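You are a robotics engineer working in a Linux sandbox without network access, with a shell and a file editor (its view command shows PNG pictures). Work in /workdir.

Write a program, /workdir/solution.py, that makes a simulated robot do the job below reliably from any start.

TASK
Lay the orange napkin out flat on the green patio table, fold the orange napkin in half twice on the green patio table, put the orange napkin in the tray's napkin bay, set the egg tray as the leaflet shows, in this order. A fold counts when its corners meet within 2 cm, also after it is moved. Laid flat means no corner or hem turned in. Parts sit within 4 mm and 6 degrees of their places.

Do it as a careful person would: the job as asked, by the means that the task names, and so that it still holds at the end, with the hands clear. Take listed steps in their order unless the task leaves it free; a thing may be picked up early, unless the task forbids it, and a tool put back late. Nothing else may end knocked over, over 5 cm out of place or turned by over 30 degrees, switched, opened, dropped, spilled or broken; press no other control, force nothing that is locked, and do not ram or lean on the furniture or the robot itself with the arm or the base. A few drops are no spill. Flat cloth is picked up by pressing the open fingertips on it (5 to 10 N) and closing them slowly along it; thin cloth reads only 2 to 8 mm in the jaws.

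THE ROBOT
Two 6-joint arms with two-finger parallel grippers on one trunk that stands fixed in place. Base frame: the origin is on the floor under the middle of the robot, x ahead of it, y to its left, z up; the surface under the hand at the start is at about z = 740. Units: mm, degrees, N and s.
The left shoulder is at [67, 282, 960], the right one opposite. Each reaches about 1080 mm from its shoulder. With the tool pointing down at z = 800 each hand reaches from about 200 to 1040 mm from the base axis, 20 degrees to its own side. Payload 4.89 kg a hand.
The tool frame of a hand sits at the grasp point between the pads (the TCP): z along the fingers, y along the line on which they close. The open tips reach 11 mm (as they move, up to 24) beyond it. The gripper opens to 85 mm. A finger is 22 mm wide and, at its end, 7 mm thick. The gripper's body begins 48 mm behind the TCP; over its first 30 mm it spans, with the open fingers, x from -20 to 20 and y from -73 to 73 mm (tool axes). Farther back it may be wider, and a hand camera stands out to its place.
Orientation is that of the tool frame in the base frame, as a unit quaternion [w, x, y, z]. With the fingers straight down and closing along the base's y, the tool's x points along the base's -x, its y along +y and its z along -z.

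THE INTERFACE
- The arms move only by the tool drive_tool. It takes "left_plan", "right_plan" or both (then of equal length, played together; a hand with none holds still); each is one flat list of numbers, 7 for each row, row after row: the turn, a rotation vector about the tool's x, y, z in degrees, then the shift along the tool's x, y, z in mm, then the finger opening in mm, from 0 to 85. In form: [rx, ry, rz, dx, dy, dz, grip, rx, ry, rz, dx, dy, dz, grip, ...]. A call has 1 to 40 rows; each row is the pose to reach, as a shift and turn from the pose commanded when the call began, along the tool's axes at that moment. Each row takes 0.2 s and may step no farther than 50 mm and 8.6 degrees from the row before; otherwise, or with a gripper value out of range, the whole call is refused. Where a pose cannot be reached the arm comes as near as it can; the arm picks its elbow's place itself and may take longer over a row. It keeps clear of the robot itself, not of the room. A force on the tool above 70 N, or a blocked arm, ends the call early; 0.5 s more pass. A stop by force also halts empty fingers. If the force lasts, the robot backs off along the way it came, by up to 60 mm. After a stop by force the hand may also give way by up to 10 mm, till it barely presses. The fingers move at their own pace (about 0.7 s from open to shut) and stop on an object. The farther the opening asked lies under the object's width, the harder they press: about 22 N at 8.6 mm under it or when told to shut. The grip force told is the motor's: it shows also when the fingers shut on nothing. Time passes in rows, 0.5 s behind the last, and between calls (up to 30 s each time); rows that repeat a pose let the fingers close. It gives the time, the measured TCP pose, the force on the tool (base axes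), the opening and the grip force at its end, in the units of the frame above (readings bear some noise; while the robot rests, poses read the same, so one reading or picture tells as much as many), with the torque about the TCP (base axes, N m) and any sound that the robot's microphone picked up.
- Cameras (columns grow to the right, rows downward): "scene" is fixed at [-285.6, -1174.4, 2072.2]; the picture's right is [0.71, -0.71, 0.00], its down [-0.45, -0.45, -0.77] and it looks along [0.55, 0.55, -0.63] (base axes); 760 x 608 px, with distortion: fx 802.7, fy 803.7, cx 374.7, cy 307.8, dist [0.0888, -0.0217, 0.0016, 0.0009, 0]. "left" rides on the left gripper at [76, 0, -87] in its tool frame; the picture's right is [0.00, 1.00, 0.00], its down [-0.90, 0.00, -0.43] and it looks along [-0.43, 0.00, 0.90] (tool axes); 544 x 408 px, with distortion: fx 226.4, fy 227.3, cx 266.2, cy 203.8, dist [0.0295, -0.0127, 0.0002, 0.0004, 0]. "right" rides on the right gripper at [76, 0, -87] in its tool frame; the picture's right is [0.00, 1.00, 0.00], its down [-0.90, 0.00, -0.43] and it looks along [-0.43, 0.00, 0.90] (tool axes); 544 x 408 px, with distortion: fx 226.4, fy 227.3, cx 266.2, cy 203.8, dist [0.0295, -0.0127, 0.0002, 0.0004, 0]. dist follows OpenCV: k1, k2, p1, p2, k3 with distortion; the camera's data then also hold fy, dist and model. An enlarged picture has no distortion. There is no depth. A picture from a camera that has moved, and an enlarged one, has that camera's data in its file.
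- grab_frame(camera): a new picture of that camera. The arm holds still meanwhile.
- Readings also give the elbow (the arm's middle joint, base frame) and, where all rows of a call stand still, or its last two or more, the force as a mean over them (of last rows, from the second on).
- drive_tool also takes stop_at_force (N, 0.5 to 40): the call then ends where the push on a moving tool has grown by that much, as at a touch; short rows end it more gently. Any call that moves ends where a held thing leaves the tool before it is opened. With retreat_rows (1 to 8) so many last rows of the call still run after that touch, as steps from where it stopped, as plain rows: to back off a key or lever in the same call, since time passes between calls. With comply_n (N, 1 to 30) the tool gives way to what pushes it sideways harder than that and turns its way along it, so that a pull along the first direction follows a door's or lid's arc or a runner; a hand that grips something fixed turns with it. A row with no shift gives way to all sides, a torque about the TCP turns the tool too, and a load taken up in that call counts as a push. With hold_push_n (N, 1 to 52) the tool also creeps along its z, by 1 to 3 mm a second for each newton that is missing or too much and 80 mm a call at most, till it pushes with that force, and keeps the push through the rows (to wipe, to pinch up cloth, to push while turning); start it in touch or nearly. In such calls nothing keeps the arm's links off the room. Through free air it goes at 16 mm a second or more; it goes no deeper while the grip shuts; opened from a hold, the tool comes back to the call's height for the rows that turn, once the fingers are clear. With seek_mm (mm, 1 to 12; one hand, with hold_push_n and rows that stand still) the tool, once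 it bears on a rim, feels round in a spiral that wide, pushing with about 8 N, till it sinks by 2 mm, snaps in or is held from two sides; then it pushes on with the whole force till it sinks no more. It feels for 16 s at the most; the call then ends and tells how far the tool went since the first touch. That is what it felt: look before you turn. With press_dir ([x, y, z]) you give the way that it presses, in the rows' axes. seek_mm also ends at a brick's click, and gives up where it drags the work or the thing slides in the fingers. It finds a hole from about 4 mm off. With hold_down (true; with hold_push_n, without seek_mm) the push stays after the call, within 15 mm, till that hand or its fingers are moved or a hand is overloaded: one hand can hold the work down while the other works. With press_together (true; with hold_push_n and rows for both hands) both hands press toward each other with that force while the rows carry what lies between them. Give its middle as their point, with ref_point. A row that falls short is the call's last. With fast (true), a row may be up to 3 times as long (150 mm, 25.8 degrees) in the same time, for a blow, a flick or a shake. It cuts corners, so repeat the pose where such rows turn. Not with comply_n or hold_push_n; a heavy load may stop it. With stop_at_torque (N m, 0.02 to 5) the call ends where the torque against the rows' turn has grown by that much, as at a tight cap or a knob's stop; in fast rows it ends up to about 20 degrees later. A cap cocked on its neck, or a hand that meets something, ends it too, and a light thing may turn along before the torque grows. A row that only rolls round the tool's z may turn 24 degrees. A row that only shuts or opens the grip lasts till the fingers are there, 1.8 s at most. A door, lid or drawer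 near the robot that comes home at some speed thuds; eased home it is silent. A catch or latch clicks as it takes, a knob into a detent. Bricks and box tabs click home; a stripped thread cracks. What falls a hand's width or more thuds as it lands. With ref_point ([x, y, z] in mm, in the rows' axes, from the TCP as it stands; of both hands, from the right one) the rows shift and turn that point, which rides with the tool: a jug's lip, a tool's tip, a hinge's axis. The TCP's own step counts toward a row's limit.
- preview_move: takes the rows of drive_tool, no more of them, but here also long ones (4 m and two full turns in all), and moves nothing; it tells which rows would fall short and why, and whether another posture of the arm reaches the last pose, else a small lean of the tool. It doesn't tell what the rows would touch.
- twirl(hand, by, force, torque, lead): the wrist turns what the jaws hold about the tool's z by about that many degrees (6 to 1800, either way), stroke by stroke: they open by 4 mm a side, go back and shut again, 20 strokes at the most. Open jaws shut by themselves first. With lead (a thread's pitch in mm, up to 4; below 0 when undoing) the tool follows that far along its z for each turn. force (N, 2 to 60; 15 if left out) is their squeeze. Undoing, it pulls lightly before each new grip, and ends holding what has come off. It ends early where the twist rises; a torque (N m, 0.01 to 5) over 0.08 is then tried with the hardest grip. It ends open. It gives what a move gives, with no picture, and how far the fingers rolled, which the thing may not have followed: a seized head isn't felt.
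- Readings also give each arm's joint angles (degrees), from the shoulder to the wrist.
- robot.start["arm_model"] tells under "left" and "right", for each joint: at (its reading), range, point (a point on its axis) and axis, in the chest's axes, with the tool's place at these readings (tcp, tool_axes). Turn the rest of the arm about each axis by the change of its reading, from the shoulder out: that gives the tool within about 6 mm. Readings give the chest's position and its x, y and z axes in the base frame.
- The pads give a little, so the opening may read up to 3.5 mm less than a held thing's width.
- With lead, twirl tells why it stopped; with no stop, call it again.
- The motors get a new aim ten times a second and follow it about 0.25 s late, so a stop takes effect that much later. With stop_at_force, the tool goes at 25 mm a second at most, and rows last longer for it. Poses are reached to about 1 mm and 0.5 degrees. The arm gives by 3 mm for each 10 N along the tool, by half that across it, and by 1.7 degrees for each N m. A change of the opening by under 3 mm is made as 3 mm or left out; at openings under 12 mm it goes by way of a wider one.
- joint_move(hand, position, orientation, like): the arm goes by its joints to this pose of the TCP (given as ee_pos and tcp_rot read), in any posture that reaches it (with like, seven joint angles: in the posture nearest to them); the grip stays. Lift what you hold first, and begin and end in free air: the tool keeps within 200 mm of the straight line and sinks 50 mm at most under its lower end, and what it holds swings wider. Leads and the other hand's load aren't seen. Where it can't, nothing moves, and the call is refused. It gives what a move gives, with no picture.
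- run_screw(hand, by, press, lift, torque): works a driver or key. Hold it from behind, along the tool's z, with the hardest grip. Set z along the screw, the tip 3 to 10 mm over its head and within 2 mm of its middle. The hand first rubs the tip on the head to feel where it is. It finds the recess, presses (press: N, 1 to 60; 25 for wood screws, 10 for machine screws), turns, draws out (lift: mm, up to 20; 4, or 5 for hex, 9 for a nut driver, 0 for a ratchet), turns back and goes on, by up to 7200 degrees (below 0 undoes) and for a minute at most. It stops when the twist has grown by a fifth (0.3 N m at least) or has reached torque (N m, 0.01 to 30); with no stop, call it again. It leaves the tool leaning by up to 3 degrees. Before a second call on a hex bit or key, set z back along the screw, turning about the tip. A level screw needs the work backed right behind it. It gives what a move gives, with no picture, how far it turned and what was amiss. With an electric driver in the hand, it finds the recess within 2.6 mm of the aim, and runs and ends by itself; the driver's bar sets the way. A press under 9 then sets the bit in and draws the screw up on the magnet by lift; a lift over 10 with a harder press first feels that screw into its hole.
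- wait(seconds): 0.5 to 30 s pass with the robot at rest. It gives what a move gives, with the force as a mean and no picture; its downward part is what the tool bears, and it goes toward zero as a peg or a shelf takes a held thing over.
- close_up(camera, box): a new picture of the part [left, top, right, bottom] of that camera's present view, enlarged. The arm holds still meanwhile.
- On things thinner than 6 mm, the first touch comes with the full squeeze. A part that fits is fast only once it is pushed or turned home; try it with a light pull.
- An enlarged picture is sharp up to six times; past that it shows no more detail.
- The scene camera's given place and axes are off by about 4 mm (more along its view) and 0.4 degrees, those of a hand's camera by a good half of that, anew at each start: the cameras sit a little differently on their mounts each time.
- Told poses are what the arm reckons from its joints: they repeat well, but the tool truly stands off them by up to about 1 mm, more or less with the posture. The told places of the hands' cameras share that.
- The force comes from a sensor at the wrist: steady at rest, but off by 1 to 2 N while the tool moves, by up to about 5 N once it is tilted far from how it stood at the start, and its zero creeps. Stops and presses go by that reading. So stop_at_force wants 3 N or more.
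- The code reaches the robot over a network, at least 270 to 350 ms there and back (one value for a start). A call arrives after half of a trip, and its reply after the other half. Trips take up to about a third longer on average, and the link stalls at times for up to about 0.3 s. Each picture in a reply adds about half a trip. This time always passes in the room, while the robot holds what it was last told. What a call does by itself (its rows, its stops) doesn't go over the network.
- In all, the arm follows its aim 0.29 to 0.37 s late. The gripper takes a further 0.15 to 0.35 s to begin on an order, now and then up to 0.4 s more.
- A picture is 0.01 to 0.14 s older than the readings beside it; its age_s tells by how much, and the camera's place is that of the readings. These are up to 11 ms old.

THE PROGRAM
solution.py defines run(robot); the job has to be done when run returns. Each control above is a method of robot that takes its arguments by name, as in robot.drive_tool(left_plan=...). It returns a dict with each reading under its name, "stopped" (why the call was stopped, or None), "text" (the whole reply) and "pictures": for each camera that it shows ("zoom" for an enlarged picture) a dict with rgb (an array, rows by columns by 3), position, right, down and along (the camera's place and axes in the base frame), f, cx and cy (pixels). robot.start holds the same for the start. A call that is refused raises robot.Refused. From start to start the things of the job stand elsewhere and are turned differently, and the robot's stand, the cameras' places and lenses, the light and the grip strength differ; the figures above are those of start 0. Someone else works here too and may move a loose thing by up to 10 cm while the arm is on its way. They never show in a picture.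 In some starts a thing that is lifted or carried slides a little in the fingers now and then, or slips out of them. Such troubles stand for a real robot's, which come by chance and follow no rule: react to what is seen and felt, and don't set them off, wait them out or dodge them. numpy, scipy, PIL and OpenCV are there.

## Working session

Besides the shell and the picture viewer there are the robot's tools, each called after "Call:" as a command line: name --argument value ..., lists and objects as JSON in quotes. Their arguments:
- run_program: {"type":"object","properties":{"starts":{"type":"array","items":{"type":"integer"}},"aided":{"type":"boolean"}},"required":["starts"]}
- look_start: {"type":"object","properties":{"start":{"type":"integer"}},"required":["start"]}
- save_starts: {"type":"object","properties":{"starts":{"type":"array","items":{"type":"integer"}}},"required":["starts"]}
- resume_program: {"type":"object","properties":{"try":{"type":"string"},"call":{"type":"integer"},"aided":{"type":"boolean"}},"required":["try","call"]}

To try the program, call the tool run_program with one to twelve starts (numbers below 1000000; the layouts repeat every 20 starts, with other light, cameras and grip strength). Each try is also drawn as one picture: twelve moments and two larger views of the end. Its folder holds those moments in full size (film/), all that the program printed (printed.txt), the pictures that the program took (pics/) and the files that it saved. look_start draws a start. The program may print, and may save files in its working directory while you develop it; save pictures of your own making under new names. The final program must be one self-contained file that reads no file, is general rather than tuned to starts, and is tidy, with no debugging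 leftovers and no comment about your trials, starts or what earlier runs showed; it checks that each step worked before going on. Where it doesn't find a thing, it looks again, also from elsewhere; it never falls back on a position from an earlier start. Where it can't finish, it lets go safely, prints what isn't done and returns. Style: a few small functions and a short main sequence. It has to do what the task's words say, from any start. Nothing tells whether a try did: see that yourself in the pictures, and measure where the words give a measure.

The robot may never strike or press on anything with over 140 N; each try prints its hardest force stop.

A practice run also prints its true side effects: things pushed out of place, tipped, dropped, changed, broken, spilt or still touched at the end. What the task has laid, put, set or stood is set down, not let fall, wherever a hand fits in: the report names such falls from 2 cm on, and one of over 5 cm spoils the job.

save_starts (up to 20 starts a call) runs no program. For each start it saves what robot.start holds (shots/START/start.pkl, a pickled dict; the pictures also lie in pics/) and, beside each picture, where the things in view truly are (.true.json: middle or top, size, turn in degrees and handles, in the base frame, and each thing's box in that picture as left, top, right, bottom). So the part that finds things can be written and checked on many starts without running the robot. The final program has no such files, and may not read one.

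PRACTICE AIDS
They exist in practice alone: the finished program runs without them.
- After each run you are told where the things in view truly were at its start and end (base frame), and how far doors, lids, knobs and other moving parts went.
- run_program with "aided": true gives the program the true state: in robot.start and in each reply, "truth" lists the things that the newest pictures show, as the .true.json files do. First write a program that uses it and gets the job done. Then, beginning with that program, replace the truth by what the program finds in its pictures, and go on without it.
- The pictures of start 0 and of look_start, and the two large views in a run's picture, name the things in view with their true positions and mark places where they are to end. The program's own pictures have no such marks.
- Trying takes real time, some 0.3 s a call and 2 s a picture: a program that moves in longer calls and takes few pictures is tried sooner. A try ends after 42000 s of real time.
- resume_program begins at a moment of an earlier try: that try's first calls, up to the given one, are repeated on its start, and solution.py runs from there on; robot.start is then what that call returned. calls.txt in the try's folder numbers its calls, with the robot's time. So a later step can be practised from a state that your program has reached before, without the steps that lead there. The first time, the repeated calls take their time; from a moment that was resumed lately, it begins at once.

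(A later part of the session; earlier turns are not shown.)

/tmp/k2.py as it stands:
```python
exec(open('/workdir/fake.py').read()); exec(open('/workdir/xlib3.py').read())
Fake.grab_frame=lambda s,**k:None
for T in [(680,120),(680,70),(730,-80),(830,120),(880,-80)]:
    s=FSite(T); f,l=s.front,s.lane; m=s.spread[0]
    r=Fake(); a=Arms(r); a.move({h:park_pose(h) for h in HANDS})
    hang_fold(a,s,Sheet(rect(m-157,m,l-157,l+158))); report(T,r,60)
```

```bash
cd /workdir; cat src/d_fold.py src/f_main.py src/dev.py e13.py
```

```text
# ---------------------------------------------------------------- folding the napkin

HALF = NAPKIN / 2
FOLD_TOLERANCE = 14.0
ATTEMPTS = 4
ARC = (0.22, 0.22)


def flap(layers):
    """How far inside an edge the fingertips are when they hold it."""
    return PINCHES[layers][0] - 5 - 2 * layers


def see_corner(arms, site, hand, sheet, signs):
    """Where a corner of the sheet lies now, or None if the table is bare there."""
    corner = sheet.corners[signs]
    plan = Map(arms.picture(hand, box_points(corner - 55, corner + 55)), corner - 38, corner + 38)
    points = plan.xy[cloth_in(plan, site.tray)] @ sheet.axes.T * signs
    found = points[points.sum(1) > points.sum(1).max() - 30].max(0) * signs @ sheet.axes if len(points) > 200 else None
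    log('   corner', hand, signs, len(points), None if found is None else (rnd(found), rnd(found - corner)))
    return found


class Fold:
    """The bringing of the sheet's edge that faces along an axis onto the opposite one.
    Each hand has its side of that edge, how far from the corner it grips and lands, and a sideways lean."""

    def __init__(self, sheet, axis, layers, plans):
        self.sheet, self.layers, self.normal = sheet, layers, sheet.axes[axis]
        self.starts, self.ends, self.grips, self.targets, self.splay = {}, {}, {}, {}, {}
        for hand, (side, grips, lands, yaw, splay) in plans.items():
            self.starts[hand], self.ends[hand] = ((side, end) if axis else (end, side) for end in (1, -1))
            self.grips[hand] = (*sheet.spot(self.starts[hand], axis, grips), closing_yaw(self.normal, yaw))
            self.targets[hand] = sheet.spot(self.ends[hand], axis, lands)[0] + flap(layers) * self.normal
            self.splay[hand] = splay * sheet.axes[1 - axis]

    def pose(self, hand, degrees, lean=0):
        """A hand's pose so far along the arc, its fingers leaning more and more with the cloth."""
        point, normal, yaw = self.grips[hand]
        start, end = point - (flap(self.layers) + 6) * normal, self.targets[hand]
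        cos, sin = direction(degrees)
        height = 7 + 3 * self.layers * min(1, degrees / 45) + dist(start, end) * (ARC[0] * (1 - abs(cos)) + ARC[1] * sin)
        tip = at((start + end) / 2 + cos * (start - end) / 2, TABLE_Z + height)
        return by_tip(tip, leaning(yaw, self.splay[hand] + lean * np.clip((degrees - 45) / 105, 0, 1) * normal))

    def swing(self, arms, first, last):
        """Go along the arc. Gives whether both hands still hold the cloth."""
        leans = {h: next((lean for lean in (36, 30, 24) if spare_reach(h, *self.pose(h, 180, lean)[:2]) < CRAMPED), 18) for h in HANDS}
        steps = np.linspace(first, last, abs(last - first) // 15 + 1)[1:]
        arms.move(*({h: self.pose(h, degrees, leans[h]) for h in HANDS} for degrees in steps), step=20)
        return all(map(arms.holds, HANDS))

    def turn_over(self, arms, site):
        """Lift the pinched edge and put it back if a layer stays behind; else lay it on the corners where they lie by then."""
        if not self.swing(arms, 0, 45) or any(see_corner(arms, site, h, self.sheet, self.starts[h]) is not None for h in HANDS):
            self.swing(arms, 15, 0)
            return
        if self.swing(arms, 45, 135):
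            for hand, signs in self.ends.items():
                corner = see_corner(arms, site, hand, self.sheet, signs)
                if corner is not None and dist(corner, self.sheet.corners[signs]) < 30:
                    self.targets[hand] += corner - self.sheet.corners[signs]
            self.swing(arms, 135, 180)
        slip_off(arms, HANDS)


def slip_off(arms, hands, opening=22):
    """Raise the upper finger and draw both off the cloth along their length."""
    def path(hand):
        closing, along = arms.rotation(hand).apply([[0, 1, 0], [0, 0, 1]])
        opened = arms.position(hand) + (opening - 14) / 2 * np.sign(closing[2]) * closing
        return [opened] * 2 + [opened - 30 * along + rise * UP for rise in (-5, 35, 85)]
    SNAP(arms)
    paths = {h: path(h) for h in hands}
    arms.move({h: (paths[h][0], None, opening) for h in hands}, rest=2)
    arms.move(*({h: (paths[h][k], None, None) for h in hands} for k in range(1, 5)), step=20)


def first_fold(arms, site, sheet):
    """Bring the far hem onto the near one."""
    fold = Fold(sheet, 0, 1, {h: (SIDE[h], INSET + 2, INSET - 1, -90 * SIDE[h], 0) for h in HANDS})
    if pinch(arms, fold.grips):
        fold.turn_over(arms, site)


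def second_fold(arms, site, sheet):
    """Bring the left end onto the right one. The hand at the near corner leans back to make room for the other."""
    near = RIGHT if sheet.middle[1] > 105 else LEFT
    far = OTHER[near]
    fold = Fold(sheet, 1, 2, {near: (-1, 26, 32, 0, 29), far: (1, 15, 7, 0, 0)})
    arms.go(far, *park_pose(far))
    if pinch(arms, {near: fold.grips[near]}, 2):
        arms.move({near: (arms.position(near) + 7 * UP, None, None)}, {near: fold.pose(near, 3)})
        if pinch(arms, {far: fold.grips[far]}, 2):
            fold.turn_over(arms, site)


def carry_to_bay(arms, site, sheet):
    """Take the folded napkin by its closed corner and draw it over the tray's rim into the bay, so low that its layers stay put."""
    def pose(xy, height, lean, course):
        return {LEFT: by_tip(at(xy, TABLE_Z + height), tool(course - 90, lean, course + 180))}
    point, out = sheet.tip((1, 1))
    if not pinch(arms, {LEFT: (point, out, closing_yaw(out, -45))}, 4):
        return
    start, end, course = arms.position(LEFT)[:2], site.tray.spot((122, 57)), heading(site.tray.axes[0]) + 52
    rim, *last = (end - back * direction(course) for back in (240, 170, 90, 35))
    path = [(start + 30 * unit(rim - start), 50, 20, 60), ((start + rim) / 2 + [0, 30], 60, 20, 75), (rim, 65, 20, 60)]
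    path = path * (dist(start, end) > 290) + [stop for stop in zip(last, (75, 65, 40), (20, 20, 25), [course] * 3)
                                              if dist(stop[0], end) < dist(start, end) - 20]
    arms.move(pose(start, max(25, arms.position(LEFT)[2] - TABLE_Z), 5, heading(out)), *(pose(*stop) for stop in path), pose(end, 22, 25, course), step=19)
    slip_off(arms, [LEFT], 28)


def see_bay(arms, site):
    """The sheet as it shows from above the bay, or from above its lane if it isn't there. Notes anew where the tray is."""
    low, high = site.tray.bay - 250, site.tray.bay + 150
    arms.bring(LEFT, look_pose(arms, LEFT, at(site.tray.bay - [25, 0], TRAY_FLOOR_Z), 420))
    view = arms.picture(LEFT, box_points(low, high))
    site.tray = tray_in(view) or site.tray
    outline = napkin_in(Map(view, low, high, TRAY_FLOOR_Z + 2), site.tray)
    return Sheet(see_napkin(arms, site) if outline is None or (outline < low + 4).any() else outline)


def smooth_fold(arms, sheet, axis):
    """Stroke the corners that a fold has brought on top outward."""
    corners = {RIGHT: (-1, -1)} if axis else {h: (-1, SIDE[h]) for h in HANDS}
    stroke(arms, {h: sheet.spot(signs, axis, 14) for h, signs in corners.items()}, 2 + 2 * axis)
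    stroke(arms, {h: sheet.tip(signs) for h, signs in corners.items()}, 2 + 2 * axis)


def try_fold(arms, site, sheet, axis):
    """Make a fold, again if the sheet was left as it lay. Gives the sheet and whether the fold is good."""
    size = (HALF, HALF if axis else NAPKIN)
    for _ in range(4):
        (second_fold if axis else first_fold)(arms, site, sheet)
        let_go(arms, site)
        before, sheet = sheet, Sheet(see_napkin(arms, site))
        if sheet.measures(size, 30):
            smooth_fold(arms, sheet, axis)
            sheet = Sheet(see_napkin(arms, site))
            return sheet, sheet.measures(size, FOLD_TOLERANCE)
        if not sheet.measures(before.size, 20) or dist(sheet.middle, before.middle) > 30:
            break
    return sheet, False


def try_bay(arms, site, sheet):
    """Put the folded napkin into the bay, again if it is left on the way. Gives the sheet and whether it lies there, still folded."""
    for _ in range(4):
        carry_to_bay(arms, site, sheet)
        let_go(arms, site)
        sheet = see_bay(arms, site)
        if not sheet.measures((HALF, HALF), FOLD_TOLERANCE):
            break
        if np.abs((sheet.outline - site.tray.bay) @ site.tray.axes.T).max() < BAY_HALF + 3:
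            return sheet, True
    return sheet, False


def stow_once(arms, site, hint):
    """Lay the napkin flat, fold it twice and put it into the bay. Gives the sheet as it was last seen, and whether all went well."""
    sheet = flatten(arms, site, hint)
    for axis in (0, 1):
        sheet, folded = try_fold(arms, site, sheet, axis)
        if not folded:
            return sheet, False
    return try_bay(arms, site, sheet)


def stow_napkin(arms, site):
    hint = None
    for _ in range(ATTEMPTS):
        sheet, done = stow_once(arms, site, hint)
        if done:
            return
        hint = sheet.corners[-1, -1]
    raise Unfinished("the napkin is not folded and in its bay")


# ---------------------------------------------------------------- the job

def leave(arms, site):
    """Set down whatever is still held and take the hands away."""
    for hand in HANDS:
        if arms.holds(hand) and arms.width(hand) > 10:
            arms.go(hand, at(arms.position(hand), TABLE_Z + 20), step=4, stop_at_force=3)
            withdraw(arms, hand, arms.width(hand) + 15)
    if site:
        let_go(arms, site)
    arms.move({h: park_pose(h) for h in HANDS})


def run(robot):
    arms, site = Arms(robot), None
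    try:
        site = Site(arms)
        calibrate_left(arms, site)
        clear_lane(arms, site)
        stow_napkin(arms, site)
        set_tray(arms, site)
    except (Unfinished, robot.Refused) as trouble:
        print("Not finished:", trouble)
    leave(arms, site)


# ================= DEV
import time as _t, pickle as _pk
_LOG = open('log.txt', 'a')
def log(*a): print(*a, file=_LOG, flush=True)
def truth(rep, name): return [t for t in rep.get('truth', []) if t['name'] == name]
def rnd(v, n=0): return np.round(np.array(v, float), n).tolist() if n else np.round(np.array(v, float)).astype(int).tolist()
class Spy:
    def __init__(s, r):
        s.r = r; s.start = dict(r.start); s.Refused = r.Refused; s.n = 0; s.limit = 1e9; s.t0 = _t.time(); s.last_truth = r.start; s.now = r.start
        if 'left_ee_pos' not in s.start: s.start.update({k: v for k, v in s.wait(seconds=0.5).items() if k != 'pictures'})
        if not all(c in (s.start.get('pictures') or {}) for c in ('left', 'right', 'scene')):
            pics = {}; tr = []
            for c in ('left', 'right', 'scene'):
                rep = s.grab_frame(camera=c); pics[c] = rep['pictures'][c]; tr += rep.get('truth') or []
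            s.start['pictures'] = pics; s.start['truth'] = tr
    def __getattr__(s, name):
        def call(**kw):
            if _t.time() - s.t0 > s.limit: s.limit = 1e9; raise Unfinished('dev time limit')
            rep = getattr(s.r, name)(**kw); s.n += 1
            import sys
            f = sys._getframe(1); names = []
            while f and len(names) < 2:
                if f.f_code.co_name not in ('play', 'move', 'go', 'picture', 'wrap', '<lambda>'): names.append(f.f_code.co_name)
                f = f.f_back
            if 'time' in rep:
                s.now = rep
                hs = [h for h in HANDS if h + '_plan' in kw] or HANDS
                log(f"#{s.n} {names[0]} t={rep['time']} r={_t.time()-s.t0:.0f}", *[f"{h[0].upper()}{rnd(rep[h+'_ee_pos'],1)} F{rnd(rep[h+'_contact_force'],1)} w{rep[h+'_width']} g{rep[h+'_grasp_force']}" for h in hs], ('STOP ' + rep['stopped'][:100].replace('the force on the tool changed by as much as was asked','touch').split('; the comm')[0].split('; the c')[0]) if rep['stopped'] else '',
                    *([str(rnd(truth(rep, 'orange napkin')[0]['own_corners']))] if truth(rep, 'orange napkin') and names[0] not in ('bring', 'release', 'withdraw', 'pick', 'carry', 'lower', 'seat', 'see_lean') else []), *([f"M{rnd(rep[h+'_moment'],2)}" for h in hs] if names[0] == 'pinch' else []),
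                    *[l[:200] for l in rep['text'].split('\n') if not any(l.startswith(k) for k in ('time', 'left_', 'right_', 'chest', 'left joints', 'right joints', 'stopped'))])
            else:
                nap = truth(rep, 'orange napkin'); s.last_truth = rep
                log(f"#{s.n} {names[0]} {name}", *([rnd(nap[0]['own_corners']), nap[0]['lies_open'], nap[0]['top_z']] if nap else []))
                for k, p in rep['pictures'].items():
                    near = [(t['name'], rnd(t['centre']), t.get('tilt'), t.get('yaw')) for t in rep.get('truth') or [] if 'tilt' in t and dist(t['centre'], p['position']) < 60]
                    if near and p['position'][2] < 1050: log('   TRUE', *near)
                    d = {a: b for a, b in p.items() if a != 'rgb'}; d['truth'] = rep.get('truth'); d['who'] = names; d['green'] = table_colour(s.start['pictures'][kw['camera']]['rgb']) if 'green' not in s.start and kw['camera'] in (s.start.get('pictures') or {}) else None; d['cam'] = kw.get('camera'); d['tcp'] = {h: (s.now[h + '_ee_pos'], s.now[h + '_tcp_rot']) for h in HANDS}
                    d['png'] = cv2.imencode('.png', np.ascontiguousarray(p['rgb'][..., ::-1]))[1].tobytes()
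                    _pk.dump(d, open(f'v{s.n:03d}.pkl', 'wb'))
            return rep
        return call
def true_T(rep):
    for name, key, off in (('green patio table', 'top', (0, 0)), ('egg tray', 'centre', (-142, 338)), ("tray's napkin bay", 'top', (-81, 338))):
        if truth(rep, name): return np.array([*(np.array(truth(rep, name)[0][key][:2]) - off), 740.0])
SIG={(661.4, 318.4, 1016.4): 0, (642.9, 143.5, 979.0): 1, (655.6, 328.9, 1056.8): 2, (672.7, 306.1, 1072.4): 3, (613.9, 310.4, 990.2): 4, (543.1, 138.9, 1015.9): 5, (552.1, 95.3, 1077.9): 6, (627.2, 311.7, 995.7): 7, (541.4, 351.0, 1037.6): 8, (686.5, 239.6, 998.1): 9, (615.8, 383.3, 997.6): 10, (530.6, 181.1, 1079.8): 11, (676.9, 254.5, 1052.2): 12, (554.4, 79.7, 1001.2): 13, (550.3, 231.7, 1052.6): 14, (576.0, 162.8, 1059.8): 15, (561.5, 323.3, 1031.6): 16, (645.3, 361.6, 1061.3): 17, (696.1, 243.6, 979.9): 18, (671.6, 174.3, 1019.0): 19}
FOLD_TOLERANCE=26.
def SNAP(arms):
    arms.robot.grab_frame(camera='scene')
def run(robot):
    global CARRY,ARC
    s=SIG[min(SIG,key=lambda k:np.linalg.norm(np.array(k)-robot.start['left_ee_pos']))]
    i=[0,2,10,12,13,16,18,19,1,7,6,9].index(s)
    robot=Spy(robot); arms=Arms(robot); T=true_T(robot.start)
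    site=Site(arms); calibrate_left(arms,site); clear_lane(arms,site); hint=None
    robot.limit=6000
    try:
        for c in range(9):
            CARRY=(i+c)%2; ARC=((0.22,0.22),(0.36,0.11))[(i//2+c)%2]; PINCHES[2]=((34,1.4,14),(39,1.4,14),(34,1.4,8))[(i//4+c)%3]
            log('CYCLE',c,CARRY,ARC,PINCHES[2])
            sheet,done=stow_once(arms,site,hint); hint=sheet.corners[-1,-1]; print(done,end=' ')
            if _t.time()-robot.t0>4500: break
    except Unfinished as e: log('UNFINISHED',e); print(e)
    leave(arms,site)
```

```bash
cd /workdir; cat src/e_parts.py; cat e12.py | cut -c1-300
```

```text
# ---------------------------------------------------------------- the parts

class Kind:
    """A round part: its profile, the height at which it is gripped, how far the tips go past that, and how it lies."""

    def __init__(self, colour, profile, grip, past, width, lying):
        self.colour, self.grip, self.past, self.width, self.lying = colour, grip, past, width, lying
        self.height = profile[-1][0]
        self.points = np.array([at(radius * direction(turn), z - grip) for z, radius in profile for turn in range(0, 360, 9)])

    def tilted(self, lean):
        """Its surface points, from the gripping point, when its top leans by a level vector in degrees."""
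        return Rotation.from_rotvec(at(across(lean), 0), degrees=True).apply(self.points)

    def rise(self, tilt):
        """How high its gripping point is when it rests so tilted."""
        return -self.tilted((tilt, 0))[:, 2].min()

    def body(self, xy, floor, tilt=0.0, toward=0.0):
        return self.tilted(tilt * direction(toward)) + at(xy, floor + self.rise(tilt))


EGG = [(28 * (1 - c), 21.2 * s * (1 + 0.15 * c) * (1 + 0.065 * c * c)) for c, s in map(direction, range(0, 181, 10))]
POT = [(0, 15), (35, 15), (46, 12), (52, 7), (54, 2)]
KINDS = {
    "cup": Kind("blue", [(0, 19), (37, 23), (44, 23)], 39, 10, 46, 84),
    "egg": Kind("pale", EGG, 24, 6, 43, 103),
    "honey": Kind("ochre", [(0, 22), (44, 22)], 32, 12, 44, 90),
    "lid": Kind("ochre", [(0, 17), (7, 23), (11, 23), (32, 7)], 26, 7, 15, None),
    "salt": Kind("pale", POT, 32, 12, 30, 90),
    "pepper": Kind("dark", [(z, 0.9 * radius) for z, radius in POT], 32, 12, 30, 90),
}
YAWS = range(-90, 91, 15)
HOLES = {"left": (-72, 69, 20), "right": (-72, -69, 20), "middle": (-78, 0, 23), "front left": (-134, 40, 16), "front right": (-134, -40, 16)}
LEAFLET = [  # part, hole, height of its foot over the tray's floor, yaw of the hand
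    ("cup", "left", 0, 0), ("cup", "right", 0, 0), ("egg", "left", 34, 0), ("egg", "right", 34, 0),
    ("honey", "middle", 0, 90), ("lid", "middle", 37, 90), ("salt", "front left", 0, 0), ("pepper", "front right", 0, 0),
]


def identify(view, thing):
    """Find a thing again in a close view and tell its kind and pose. Gives whether it showed well and in the middle."""
    (z, _, test), floor = COLOURS[thing.colour], thing.floor
    plan = Map(view, thing.xy - 70, thing.xy + 70, z, 0.7)
    outlines = plan.blobs(morph(morph(test(plan), cv2.MORPH_OPEN, 7), cv2.MORPH_CLOSE, 7), 170)
    thing.kind = None
    if not outlines:
        return False
    outline = min(outlines, key=lambda o: dist(o.mean(0), thing.xy) - area(o) ** 0.5 / 2)
    blob, (middle, _, _, turn) = plan.filled(outline), box_of(outline)
    thing.xy, off = middle, dist(middle, thing.xy)
    if off > 16:
        return False

    def shadow(points):
        flat = view["position"][:2] + (points - view["position"])[:, :2] * ((z - view["position"][2]) / (points[:, 2] - view["position"][2]))[:, None]
        return cv2.convexHull(flat.astype(np.float32))[:, 0].astype(float)
    guesses, hollow = [], np.percentile(plan.light[blob], 15) < -0.75
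    for name, kind in KINDS.items():
        poses = [(0, 0)] + [(kind.lying, turn + 90 * k) for k in range(4 if kind.lying else 0)]
        for tilt, toward in poses if kind.colour == thing.colour and not (hollow and name == "lid") else ():
            xy = 2 * middle - box_of(shadow(kind.body(middle, floor, tilt, toward)))[0]
            mask = plan.filled(shadow(kind.body(xy, floor, tilt, toward)))
            guesses.append(((mask & blob).sum() / (mask | blob).sum() + 0.05 * (tilt == 0), name, tilt, (*xy, floor, toward)))
    best = 0.75
    for overlap, name, tilt, start in sorted(guesses, reverse=True)[:3]:
        values, share = fit(view, lambda v: KINDS[name].body(v[:2], v[2], tilt, v[3]), start, (4, 2, 1.2))
        score = overlap + share - abs(values[2] - floor) / 100
        log('   guess', name, tilt, rnd(values, 1), round(overlap, 2), round(share, 2), round(score, 2))
        if score > best:
            best, thing.kind, thing.tilt, thing.xy, thing.toward = score, name, tilt, values[:2], values[3]
    return thing.kind is not None


def best_grasp(site, hand, thing, xy, yaws=YAWS):
    """The yaw and forward lean of the hand that reach a point and leave the fingers most room."""
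    def merit(grasp):
        yaw, lean = grasp
        room = min(site.room(xy + out * direction(yaw + 90), thing) for out in (-48, -34, 34, 48))
        return min(room, 30) - abs(yaw) / 30 - lean / 2 + 5 * min(0, spare_reach(hand, at(xy, 830), tool(yaw, lean, yaw)) - 15)
    return max(itertools.product(yaws, (0, 14, 26)), key=merit)


def look_yaw(site, hand, xy, wanted):
    """A yaw near the wanted one at which a hand that looks down at a point is in reach and short of the leaflet."""
    def cost(yaw):
        tcp = at(xy + 76 * direction(yaw), LOOK_Z)
        return abs(yaw - wanted) / 15 + max(0, tcp[0] - site.front - 435) + max(0, 15 - spare_reach(hand, tcp))
    return min(range(-135, 136, 15), key=cost)


def examine(arms, site, hand, thing, yaw=None):
    """Look at a thing from above, following it if it isn't quite there. Gives its place if it is a part."""
    for _ in range(3):
        before, thing.floor = thing.xy, INSERT_Z - 6 if site.tray.covers(thing.xy) else TABLE_Z
        view = look_down(arms, hand, before, look_yaw(site, hand, before, best_grasp(site, hand, thing, before)[0]) if yaw is None else yaw)
        if identify(view, thing):
            return thing.xy
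        if dist(before, thing.xy) < 8:
            break
    return None


def hand_for(xy):
    return LEFT if xy[1] > -200 and spare_reach(LEFT, at(xy, 830)) > 80 else RIGHT


def find_part(arms, site, name):
    """A loose part of this kind, just measured by the hand that is to take it."""
    for looker, shift in ((None, None), (RIGHT, (0, 0)), (LEFT, (0, 0)), (RIGHT, (70, -150)), (LEFT, (70, 150)), (RIGHT, (-60, 130))):
        if looker:
            site.survey(arms, looker, shift)
        loose = [t for t in site.things if t.colour == KINDS[name].colour and not t.placed and t.kind in (name, None)]
        for thing in sorted(loose, key=lambda t: (t.kind is None, t.likeness.get(name, 0) < 0, -t.xy[1])):
            hand = hand_for(thing.xy)
            if examine(arms, site, hand, thing) is None:
                site.things.remove(thing)
                break
            if thing.kind == name:
                return hand, thing
    raise Unfinished(f"the {name} is not to be seen")


def hold_pose(kind, point, yaw, lean=0.0, back=0.0, grip=None):
    rotation = tool(yaw, lean, yaw)
    return by_tip(point + (kind.past - back) * rotation.apply(UP), rotation, grip, kind.width)


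def withdraw(arms, hand, opening):
    """Open the fingers, draw them back along their length and rise."""
    arms.go(hand, grip=opening)
    clear = arms.position(hand) - 45 * arms.rotation(hand).apply(UP)
    arms.move({hand: (clear, None, None)}, {hand: (at(clear, LOOK_Z), None, None)}, step=30)


def gripped(arms, hand, kind):
    return abs(arms.width(hand) - kind.width + 1.5) < 4.5


def pick(arms, hand, thing, yaw, lean=0.0):
    kind = KINDS[thing.kind]
    point, opening = at(thing.xy, thing.floor + kind.rise(thing.tilt)), kind.width + 18
    above = hold_pose(kind, point, yaw, lean, 45, opening)
    arms.move({hand: (at(above[0], max(above[0][2], LOOK_Z - 15)), above[1], opening)}, {hand: above}, step=30)
    blocked = arms.move(*({hand: hold_pose(kind, point, yaw, lean, back)} for back in (40, 0)), step=5, stop_at_force=5)
    if not blocked:
        arms.go(hand, grip=max(kind.width - 10, 0))
    if blocked or not gripped(arms, hand, kind):
        withdraw(arms, hand, opening)
        return False
    return True


def carry(arms, site, hand, thing, point, yaw, lean=0.0):
    """Take the held part over whatever is in the way to just above a point. Gives whether it is still held."""
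    kind, start = KINDS[thing.kind], arms.position(hand)
    end, rotation, _ = hold_pose(kind, point + 18 * UP, yaw, lean)
    z = max(site.highest(start, end, thing) + kind.grip + 30, end[2], start[2] + 20)
    arms.move({hand: (at(start, z), None, None)}, {hand: (at(end, z), rotation, None)}, {hand: (end, None, None)}, step=28)
    return gripped(arms, hand, kind)


def lower(arms, hand, kind, point, yaw, lean=0.0, beyond=1.0):
    """Lower the held part till it touches or is there. Gives how far above the point it stopped."""
    end, rotation, _ = hold_pose(kind, point, yaw, lean)
    arms.move(*({hand: (at(end, z), rotation, None)} for z in (arms.position(hand)[2] - 1, end[2] - beyond)), step=1.7, stop_at_force=3)
    return arms.position(hand)[2] - end[2]


def put_down(arms, site, hand, thing, spot, tilt, yaw, lean):
    """Set the held part on a spot of the table."""
    kind = KINDS[thing.kind]
    point = at(spot, TABLE_Z + kind.rise(tilt))
    if carry(arms, site, hand, thing, point, yaw, lean):
        lower(arms, hand, kind, point, yaw, lean, 1 if thing.floor == TABLE_Z else 8)
        thing.xy = spot
    withdraw(arms, hand, kind.width + 16)


def shift_part(arms, site, hand, thing, spot):
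    """Move a part to a spot of the table. One that lies is laid with its top to the left."""
    yaw, lean = best_grasp(site, hand, thing, thing.xy, [(thing.toward + 90) % 180 - 90] if thing.tilt else YAWS)
    if thing.tilt:
        end_yaw = wrapped(90 + yaw - thing.toward)
    else:
        end_yaw = yaw if lean else best_grasp(site, hand, thing, spot)[0]
    if pick(arms, hand, thing, yaw, lean):
        put_down(arms, site, hand, thing, spot, thing.tilt, end_yaw, lean)


def stand_up(arms, site, thing):
    """Stand up a part that lies with its top to the left."""
    if pick(arms, LEFT, thing, wrapped(thing.toward + 180), 31):
        put_down(arms, site, LEFT, thing, thing.xy, 0, 90, 31 - thing.tilt)


def clear_lane(arms, site):
    """Move the parts that stand in the napkin's way to the right end of the table."""
    def aside(xy):
        return site.lane - 570 < xy[1] < site.lane - 315 and spare_reach(RIGHT, at(xy, 830)) > 30
    strangers, calibrated = [], False
    for _ in range(14):
        site.survey(arms, RIGHT)
        close = [t for t in site.things if -290 < t.xy[1] - site.lane < 200 and all(dist(t.xy, xy) > 25 for xy in strangers)]
        if not calibrated and site.things:
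            mark = min(site.things, key=lambda t: dist(t.xy, arm_base(RIGHT)) + 500 * (t.colour != "blue"))
            calibrated = calibrate(arms, RIGHT, lambda yaw: examine(arms, site, RIGHT, mark, yaw))
        if not close:
            return
        for thing in sorted(close, key=lambda t: t.xy[1]):
            noted = thing.xy
            if examine(arms, site, RIGHT, thing) is None:
                strangers.append(noted)
                break
            shift_part(arms, site, RIGHT, thing, site.free_spot(thing, thing.xy, 62, aside))
    raise Unfinished("there is no room for the napkin")


def handy_spot(site, thing):
    """A roomy spot in the middle of the table, which both hands reach."""
    def between(xy):
        return hand_for(xy) == LEFT and spare_reach(RIGHT, at(xy, 830)) > 30
    return site.free_spot(thing, np.array([site.front + 130, site.lane - 50]), 110 if thing.tilt else 80, between)


def fetch(arms, site, name):
    """Find a part and make it ready for the left hand: in its reach and, unless it is an egg, upright."""
    for _ in range(8):
        hand, thing = find_part(arms, site, name)
        awkward = thing.tilt and (abs(wrapped(thing.toward - 90)) > 30 or site.room(thing.xy, thing) < 90)
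        if hand == RIGHT or awkward or site.tray.covers(thing.xy):
            shift_part(arms, site, hand, thing, handy_spot(site, thing))
        elif thing.tilt and name != "egg":
            stand_up(arms, site, thing)
        else:
            return thing
    raise Unfinished(f"the {name} could not be picked up")


def see_hole(arms, site, hole, yaw):
    """The exact place of an empty hole, by the edges of its mouth and of its floor, or None."""
    *offset, radius = HOLES[hole]
    xy, score = site.tray.spot(offset), 0
    view = look_down(arms, LEFT, xy, yaw)
    for z in (INSERT_Z, TRAY_FLOOR_Z):
        plan = Map(view, xy - 40, xy + 40, z, 0.2)
        image = np.dstack([plan.red, plan.blue, 0.4 * plan.light])
        for turn in range(0, 360, 5):
            inner, outer = (np.round(140 + r * direction(turn) / 0.2).astype(int) for r in (radius - 0.5, radius + 0.5))
            step = image[inner[0]:, inner[1]:][:121, :121] - image[outer[0]:, outer[1]:][:121, :121]
            score = score + np.minimum(np.linalg.norm(step, axis=2), 0.15)
    found = plan.xy[140:261, 140:261].reshape(-1, 2)[cv2.GaussianBlur(score, (0, 0), 1).argmax()]
    log('   hole', hole, rnd(found, 1), rnd(found - site.tray.middle, 1), round(score.max() / np.median(score), 1))
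    if score.max() < 2.6 * np.median(score):
        return None
    site.tray = Tray(found, heading(site.tray.axes[0]), offset)
    return found


def calibrate_left(arms, site):
    for _ in range(3):
        if calibrate(arms, LEFT, lambda yaw: see_hole(arms, site, "middle", yaw)):
            return
        site.tray = find_tray(arms)[0]
    raise Unfinished("the tray's holes are not to be seen")


def see_placed(arms, name, xy, foot, yaw):
    """The exact place of a part that should stand upright at this place and height, or None."""
    view = look_down(arms, LEFT, xy, yaw)
    values, share = fit(view, lambda v: KINDS[name].body(v[:2], v[2]), (*xy, foot), (4, 2, 1.2))
    log('   placed', name, rnd(values, 1), rnd(values - [*xy, foot], 1), share)
    return values[:2] if share > 0.35 and dist(values, xy) < 3.5 and -22 < values[2] - foot < 9 else None


def see_lean(arms, egg):
    """Measure from two sides how an egg leans in its cup. Gives whether it is there."""
    kind, mount = KINDS["egg"], arms.mount[LEFT]
    point, lean = at(egg.xy, egg.floor + kind.grip), egg.tilt * direction(egg.toward)
    for yaw in (90, 0):
        rotation, side = tool(yaw, 20, yaw), direction(yaw + 90)
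        arms.go(LEFT, point - rotation.apply(mount["position"] + 210 * mount["along"]), rotation, OPEN)
        view = arms.picture(LEFT, box_points(egg.xy - 55, egg.xy + 55, point[2]))
        values, share = fit(view, lambda v: kind.tilted(lean + v[3] * side) + v[:3], (*point, 0), (5, 3, 1.5, 1.2))
        log('   lean', yaw, rnd(values - [*point, 0], 1), share)
        if share < 0.45 or dist(values, point) > 12:
            return False
        lean = lean + values[3] * side
    egg.tilt, egg.toward = np.linalg.norm(lean), heading(lean)
    return True


def straighten(arms, egg):
    """Turn an egg in its cup, grip by grip, till it stands straight. Gives whether it does."""
    kind = KINDS["egg"]
    for _ in range(6):
        if not see_lean(arms, egg):
            return False
        if egg.tilt < 3.5:
            return True
        yaw = (egg.toward + 90) % 180 - 90
        half = min(egg.tilt / 2, 26) * round(direction(yaw) @ direction(egg.toward))
        if pick(arms, LEFT, egg, yaw, -half):
            point = at(egg.xy, egg.floor + kind.grip)
            arms.move(*({LEFT: hold_pose(kind, point + 10 * UP, yaw, lean)} for lean in (-half, half)), step=10)
            lower(arms, LEFT, kind, point, yaw, half, 2)
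            withdraw(arms, LEFT, kind.width + 12)
            egg.tilt -= 2 * abs(half)
    return False


def seat(arms, kind, point, yaw, lean):
    """Lower the held part home; where it meets a rim, lift it and try a little aside. Gives whether it went in."""
    for shift in [(0, 0)] + [1.3 * direction(turn) for turn in (0, 180, 120, 300, 240, 60)]:
        arms.go(LEFT, *hold_pose(kind, point + at(shift, 16), yaw, lean))
        short = lower(arms, LEFT, kind, point + at(shift, 0), yaw, lean)
        log('   lower', round(short, 1), rnd(arms.position(LEFT)[:2] - point[:2], 1))
        if short < 5:
            return True
    return False


def set_part(arms, site, name, hole, rise, yaw, under):
    """Set one part into its hole, or onto the part that is in that hole. Gives the part."""
    kind, foot = KINDS[name], TRAY_FLOOR_Z + rise
    for _ in range(6):
        thing = fetch(arms, site, name)
        xy = see_placed(arms, under.kind, site.tray.spot(HOLES[hole][:2]), TRAY_FLOOR_Z, yaw) if under else see_hole(arms, site, hole, yaw)
        if xy is None:
            site.tray = find_tray(arms)[0]
            continue
        grasp, lean = ((thing.toward, -38), 26) if thing.tilt else (best_grasp(site, LEFT, thing, thing.xy)[:1], 0)
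        point = at(xy, foot + kind.grip)
        if not pick(arms, LEFT, thing, *grasp):
            continue
        if not (carry(arms, site, LEFT, thing, point, yaw, lean) and seat(arms, kind, point, yaw, lean)):
            put_down(arms, site, LEFT, thing, handy_spot(site, thing), thing.tilt, grasp[0], -38 if thing.tilt else 0)
            continue
        withdraw(arms, LEFT, kind.width + 12)
        thing.xy, thing.floor, thing.tilt, thing.toward = xy, foot, max(thing.tilt - 64, 0), yaw
        if straighten(arms, thing) if name == "egg" else see_placed(arms, name, xy, foot, yaw) is not None:
            thing.placed, thing.top = True, foot + kind.height
            return thing
    raise Unfinished(f"the {name} is not in its place")


def set_tray(arms, site):
    site.survey(arms, RIGHT)
    holes = {}
    for name, hole, rise, yaw in LEAFLET:
        holes[hole] = set_part(arms, site, name, hole, rise, yaw, holes.get(hole))
SIG={(661.4, 318.4, 1016.4): 0, (642.9, 143.5, 979.0): 1, (655.6, 328.9, 1056.8): 2, (672.7, 306.1, 1072.4): 3, (613.9, 310.4, 990.2): 4, (543.1, 138.9, 1015.9): 5, (552.1, 95.3, 1077.9): 6, (627.2, 311.7, 995.7): 7, (541.4, 351.0, 1037.6): 8, (686.5, 239.6, 998.1): 9, (615.8, 383.3, 997.6): 10, (53
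DRAG=50; ATTEMPTS=2; FOLD_TOLERANCE=24.
def SNAP(arms):
    arms.robot.grab_frame(camera='scene')
_slip=slip_off
def run(robot):
    global CARRY
    s=SIG[min(SIG,key=lambda k:np.linalg.norm(np.array(k)-robot.start['left_ee_pos']))]
    CARRY=(((0,1),1,0),((-1,-1),0,-135),((-1,0),0,180),((1,1),1,45))[{1:0,3:0,11:0,6:1,5:1,8:1,4:2,7:2,15:2,9:3,14:3,17:3}[s]]
    robot=Spy(robot); arms=Arms(robot); T=true_T(robot.start); site=None
    log('start',s,T,CARRY)
    def guarded(name,f,limit):
        robot.limit=_t.time()-robot.t0+limit
        try: f(); print(name,'ok',end='; ')
        except Unfinished as e: log('UNFINISHED',e); print(name,e,end='; ')
        except Exception:
            import traceback; log(traceback.format_exc()); print(name,'crash',end='; ')
        robot.limit=1e9
    site=Site(arms); log('site',rnd(site.tray.middle-T[:2],1),heading(site.tray.axes[0]),site.front-T[0])
    guarded('clear',lambda:(calibrate_left(arms,site),clear_lane(arms,site)),1200); log('cal',arms.mount_error)
    guarded('napkin',lambda:stow_napkin(arms,site),3900); leave(arms,site)
    guarded('tray',lambda:set_tray(arms,site),2400); leave(arms,site)
    c=site.tray.spot((-60,0))
    arms.bring(LEFT,(at(c+[-110,0],960),tool(0,20,0),OPEN)); arms.picture(LEFT,np.array([at(c+[x,y],z) for x in (-100,200) for y in (-120,120) for z in (720,850)]))
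    log('END',[(t['name'],rnd(np.array(t['centre'])-at(T[:2]+[-142,338],0)),t['tilt']) for t in robot.last_truth.get('truth') or [] if 'tilt' in t])
```

```bash
cd /workdir; cat vw.py ed.py dec2.py cy.py k2.py | cut -c1-260
```

```text
import pickle,glob,sys
exec(open('/workdir/src/a_base.py').read())
def loadv(f):
    d=pickle.load(open(f,'rb')); d['rgb']=cv2.imdecode(np.frombuffer(d['png'],np.uint8),1)[...,::-1].copy()
    for k in ('position','right','down','along'): d[k]=np.array(d[k],float)
    return d
import json
def trueT(start):
    return np.array([x for x in json.load(open(f'/workdir/shots/{start%20}/pics/000_scene.true.json'))['things'] if 'table' in x['name']][0]['top'])
def save(name,tiles,cols):
    h=max(t.shape[0] for t in tiles); w=max(t.shape[1] for t in tiles); W=np.zeros((h*((len(tiles)+cols-1)//cols),w*cols,3),np.uint8)
    for i,t in enumerate(tiles):
        t=np.clip(t,0,255).astype(np.uint8); t=t if t.ndim==3 else np.dstack([t]*3); W[i//cols*h:i//cols*h+t.shape[0],i%cols*w:i%cols*w+t.shape[1]]=t
    cv2.imwrite(name,W[...,::-1])
def green_of(start,hand):
    return table_colour(cv2.imread(f'/workdir/shots/{start%20}/pics/000_{hand}.png')[...,::-1])
def src(*names):
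    for n in names: exec(open(f'/workdir/src/{n}.py').read(),globals())
def log(*a): pass
def rnd(v,n=0): return np.round(np.array(v,float),n).tolist()
def sub(f,a,b):
    f='/workdir/src/'+{'A':'a_base','B':'b_site','C':'c_cloth','D':'d_fold','P':'e_parts','M':'f_main'}.get(f,f)+'.py'
    s=open(f).read(); assert s.count(a)==1,(f,a,s.count(a)); open(f,'w').write(s.replace(a,b))
def subdef(f,name,new):
    import re
    f='/workdir/src/'+{'A':'a_base','B':'b_site','C':'c_cloth','D':'d_fold','P':'e_parts','M':'f_main'}.get(f,f)+'.py'
    s=open(f).read(); m=re.search(r'^(def|class) '+name+r'\b.*?(?=\n\n\n|\n?\Z)',s,re.S|re.M); assert m,name
    open(f,'w').write(s[:m.start()]+new.strip('\n')+s[m.end():] if new.strip() else s[:m.start()]+s[m.end():].lstrip('\n'))
#!/usr/bin/env python
"""corner offsets relative to the lowest layer, per view"""
import sys,re,ast,numpy as np,itertools
for run in sys.argv[1:]:
    steps=[]; L=open(f'/workdir/runs/{run}/log.txt').read().split('\n'); out=[]
    for i,l in enumerate(L):
        m=re.match(r'#(\d+) (\S+)',l)
        if not m: continue
        if ' t=' in l and (not steps or steps[-1]!=m[2]): steps.append(m[2])
        k=re.search(r'(\[\[.*\]\]) (\S+) (\S+)',l)
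        if k and m[2] in('see_napkin','see_bay'):
            c=np.array(ast.literal_eval(k[1]),int)
            kind='pat' if 'pat_corners' in steps else 'carry' if 'carry_to_bay' in steps else 'fold2' if 'second_fold' in steps else 'fold1' if 'swing' in steps else None
            if not kind and float(k[2])>.9: flat=c
            if kind and ('slip_off' in steps or kind=='pat'):
                o=sorted(range(4),key=lambda j:flat[j,0]); n=sorted(o[:2],key=lambda j:flat[j,1]); f=sorted(o[2:],key=lambda j:flat[j,1])
                L1,L2,L3,L4=c[n[0]],c[f[0]],c[f[1]],c[n[1]]
                s=lambda v:','.join(map(str,v))
                if kind=='fold1': out.append(f'\n {m[1]} F1 R({s(L2-L1)}) L({s(L3-L4)})')
                else: out.append(f' {m[1]} {kind} L2({s(L2-L1)}) L3({s(L3-L1)}) L4({s(L4-L1)})')
            steps=[]
    print('==',run,*out)
#!/usr/bin/env python
"""per cycle: results after each fold / carry"""
import sys,re,ast,numpy as np,itertools
for run in sys.argv[1:]:
    print('==',run); steps=[]; L=open(f'/workdir/runs/{run}/log.txt').read().split('\n')
    for i,l in enumerate(L):
        if l.startswith('CYCLE'): print(' ',l)
        m=re.match(r'#(\d+) (\S+)',l)
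        if not m: continue
        if ' t=' in l and (not steps or steps[-1]!=m[2]): steps.append(m[2])
        if 'STOP' in l and 'touch' not in l: print('    STOP',m[1],m[2],l.split('STOP')[1][:70])
        k=re.search(r'(\[\[.*\]\]) (\S+) (\S+)',l)
        if k and m[2] in('see_napkin','see_bay'):
            c=np.array(ast.literal_eval(k[1]),float)
            d=sorted(np.linalg.norm(a-b) for a,b in itertools.combinations(c,2))
            kind='pat' if 'pat_corners' in steps else 'carry' if 'carry_to_bay' in steps else 'fold2' if 'second_fold' in steps else 'fold1' if 'swing' in steps else None
            sh=L[i+1].split('turn')[0].replace('   sheet','') if L[i+1].startswith('   sheet') else ''
            if kind: print('   ',m[1],kind,'' if 'slip_off' in steps or kind=='pat' else 'ABORT',k[1].replace(' ',''),k[3],'=>',[round(x) for x in d[:2]] if kind=='fold1' else round(d[-1]),sh.replace(', ',','))
            steps=[]
exec(open('/workdir/fake.py').read())
def see_corner(*a): return None
for T in [(680,120),(680,70),(730,-80),(780,20),(830,120),(830,70),(880,-80),(880,120)]:
    s=FSite(T); f,l=s.front,s.lane; m=s.spread[0]
    r=Fake(); a=Arms(r); a.move({h:park_pose(h) for h in HANDS})
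    def see_napkin(arms,site):
        low, high = np.array([site.front - 25, site.lane - 260]), np.array([site.front + 450, site.lane + 220]); busy=arms.holds(LEFT)
        pose=look_pose(arms,RIGHT if busy else LEFT,at((low + high) / 2 - [40 * busy, 70 * busy], TABLE_Z),520)
        arms.move({RIGHT:pose}) if busy else arms.bring(LEFT,pose)
    flat=rect(m-157,m+158,l-157,l+158)
    sh=Sheet(flat); see=see_napkin
    def see_napkin(a,s): see(a,s); return flat
    see(a,s); smooth(a,s,sh)
    for signs in sh.corners: stroke(a,{LEFT if signs[1]>0 else RIGHT: sh.tip(signs)})
    see(a,s); h=Sheet(rect(m-157,m,l-157,l+158)); smooth_fold(a,h,0); see(a,s); q=Sheet(rect(m-157,m,l-157,l)); smooth_fold(a,q,1); see(a,s)
    carry_to_bay(a,s,q); let_go(a,s)
    lay_across(a,s,{LEFT: tool(0, 30, -90), RIGHT: tool(90, 20, 90)},350,90) if a.move({h:(np.array([f+120,l+175*SIDE[h],800]),None,0) for h in HANDS}) is None else 0
    report(T,r)
```

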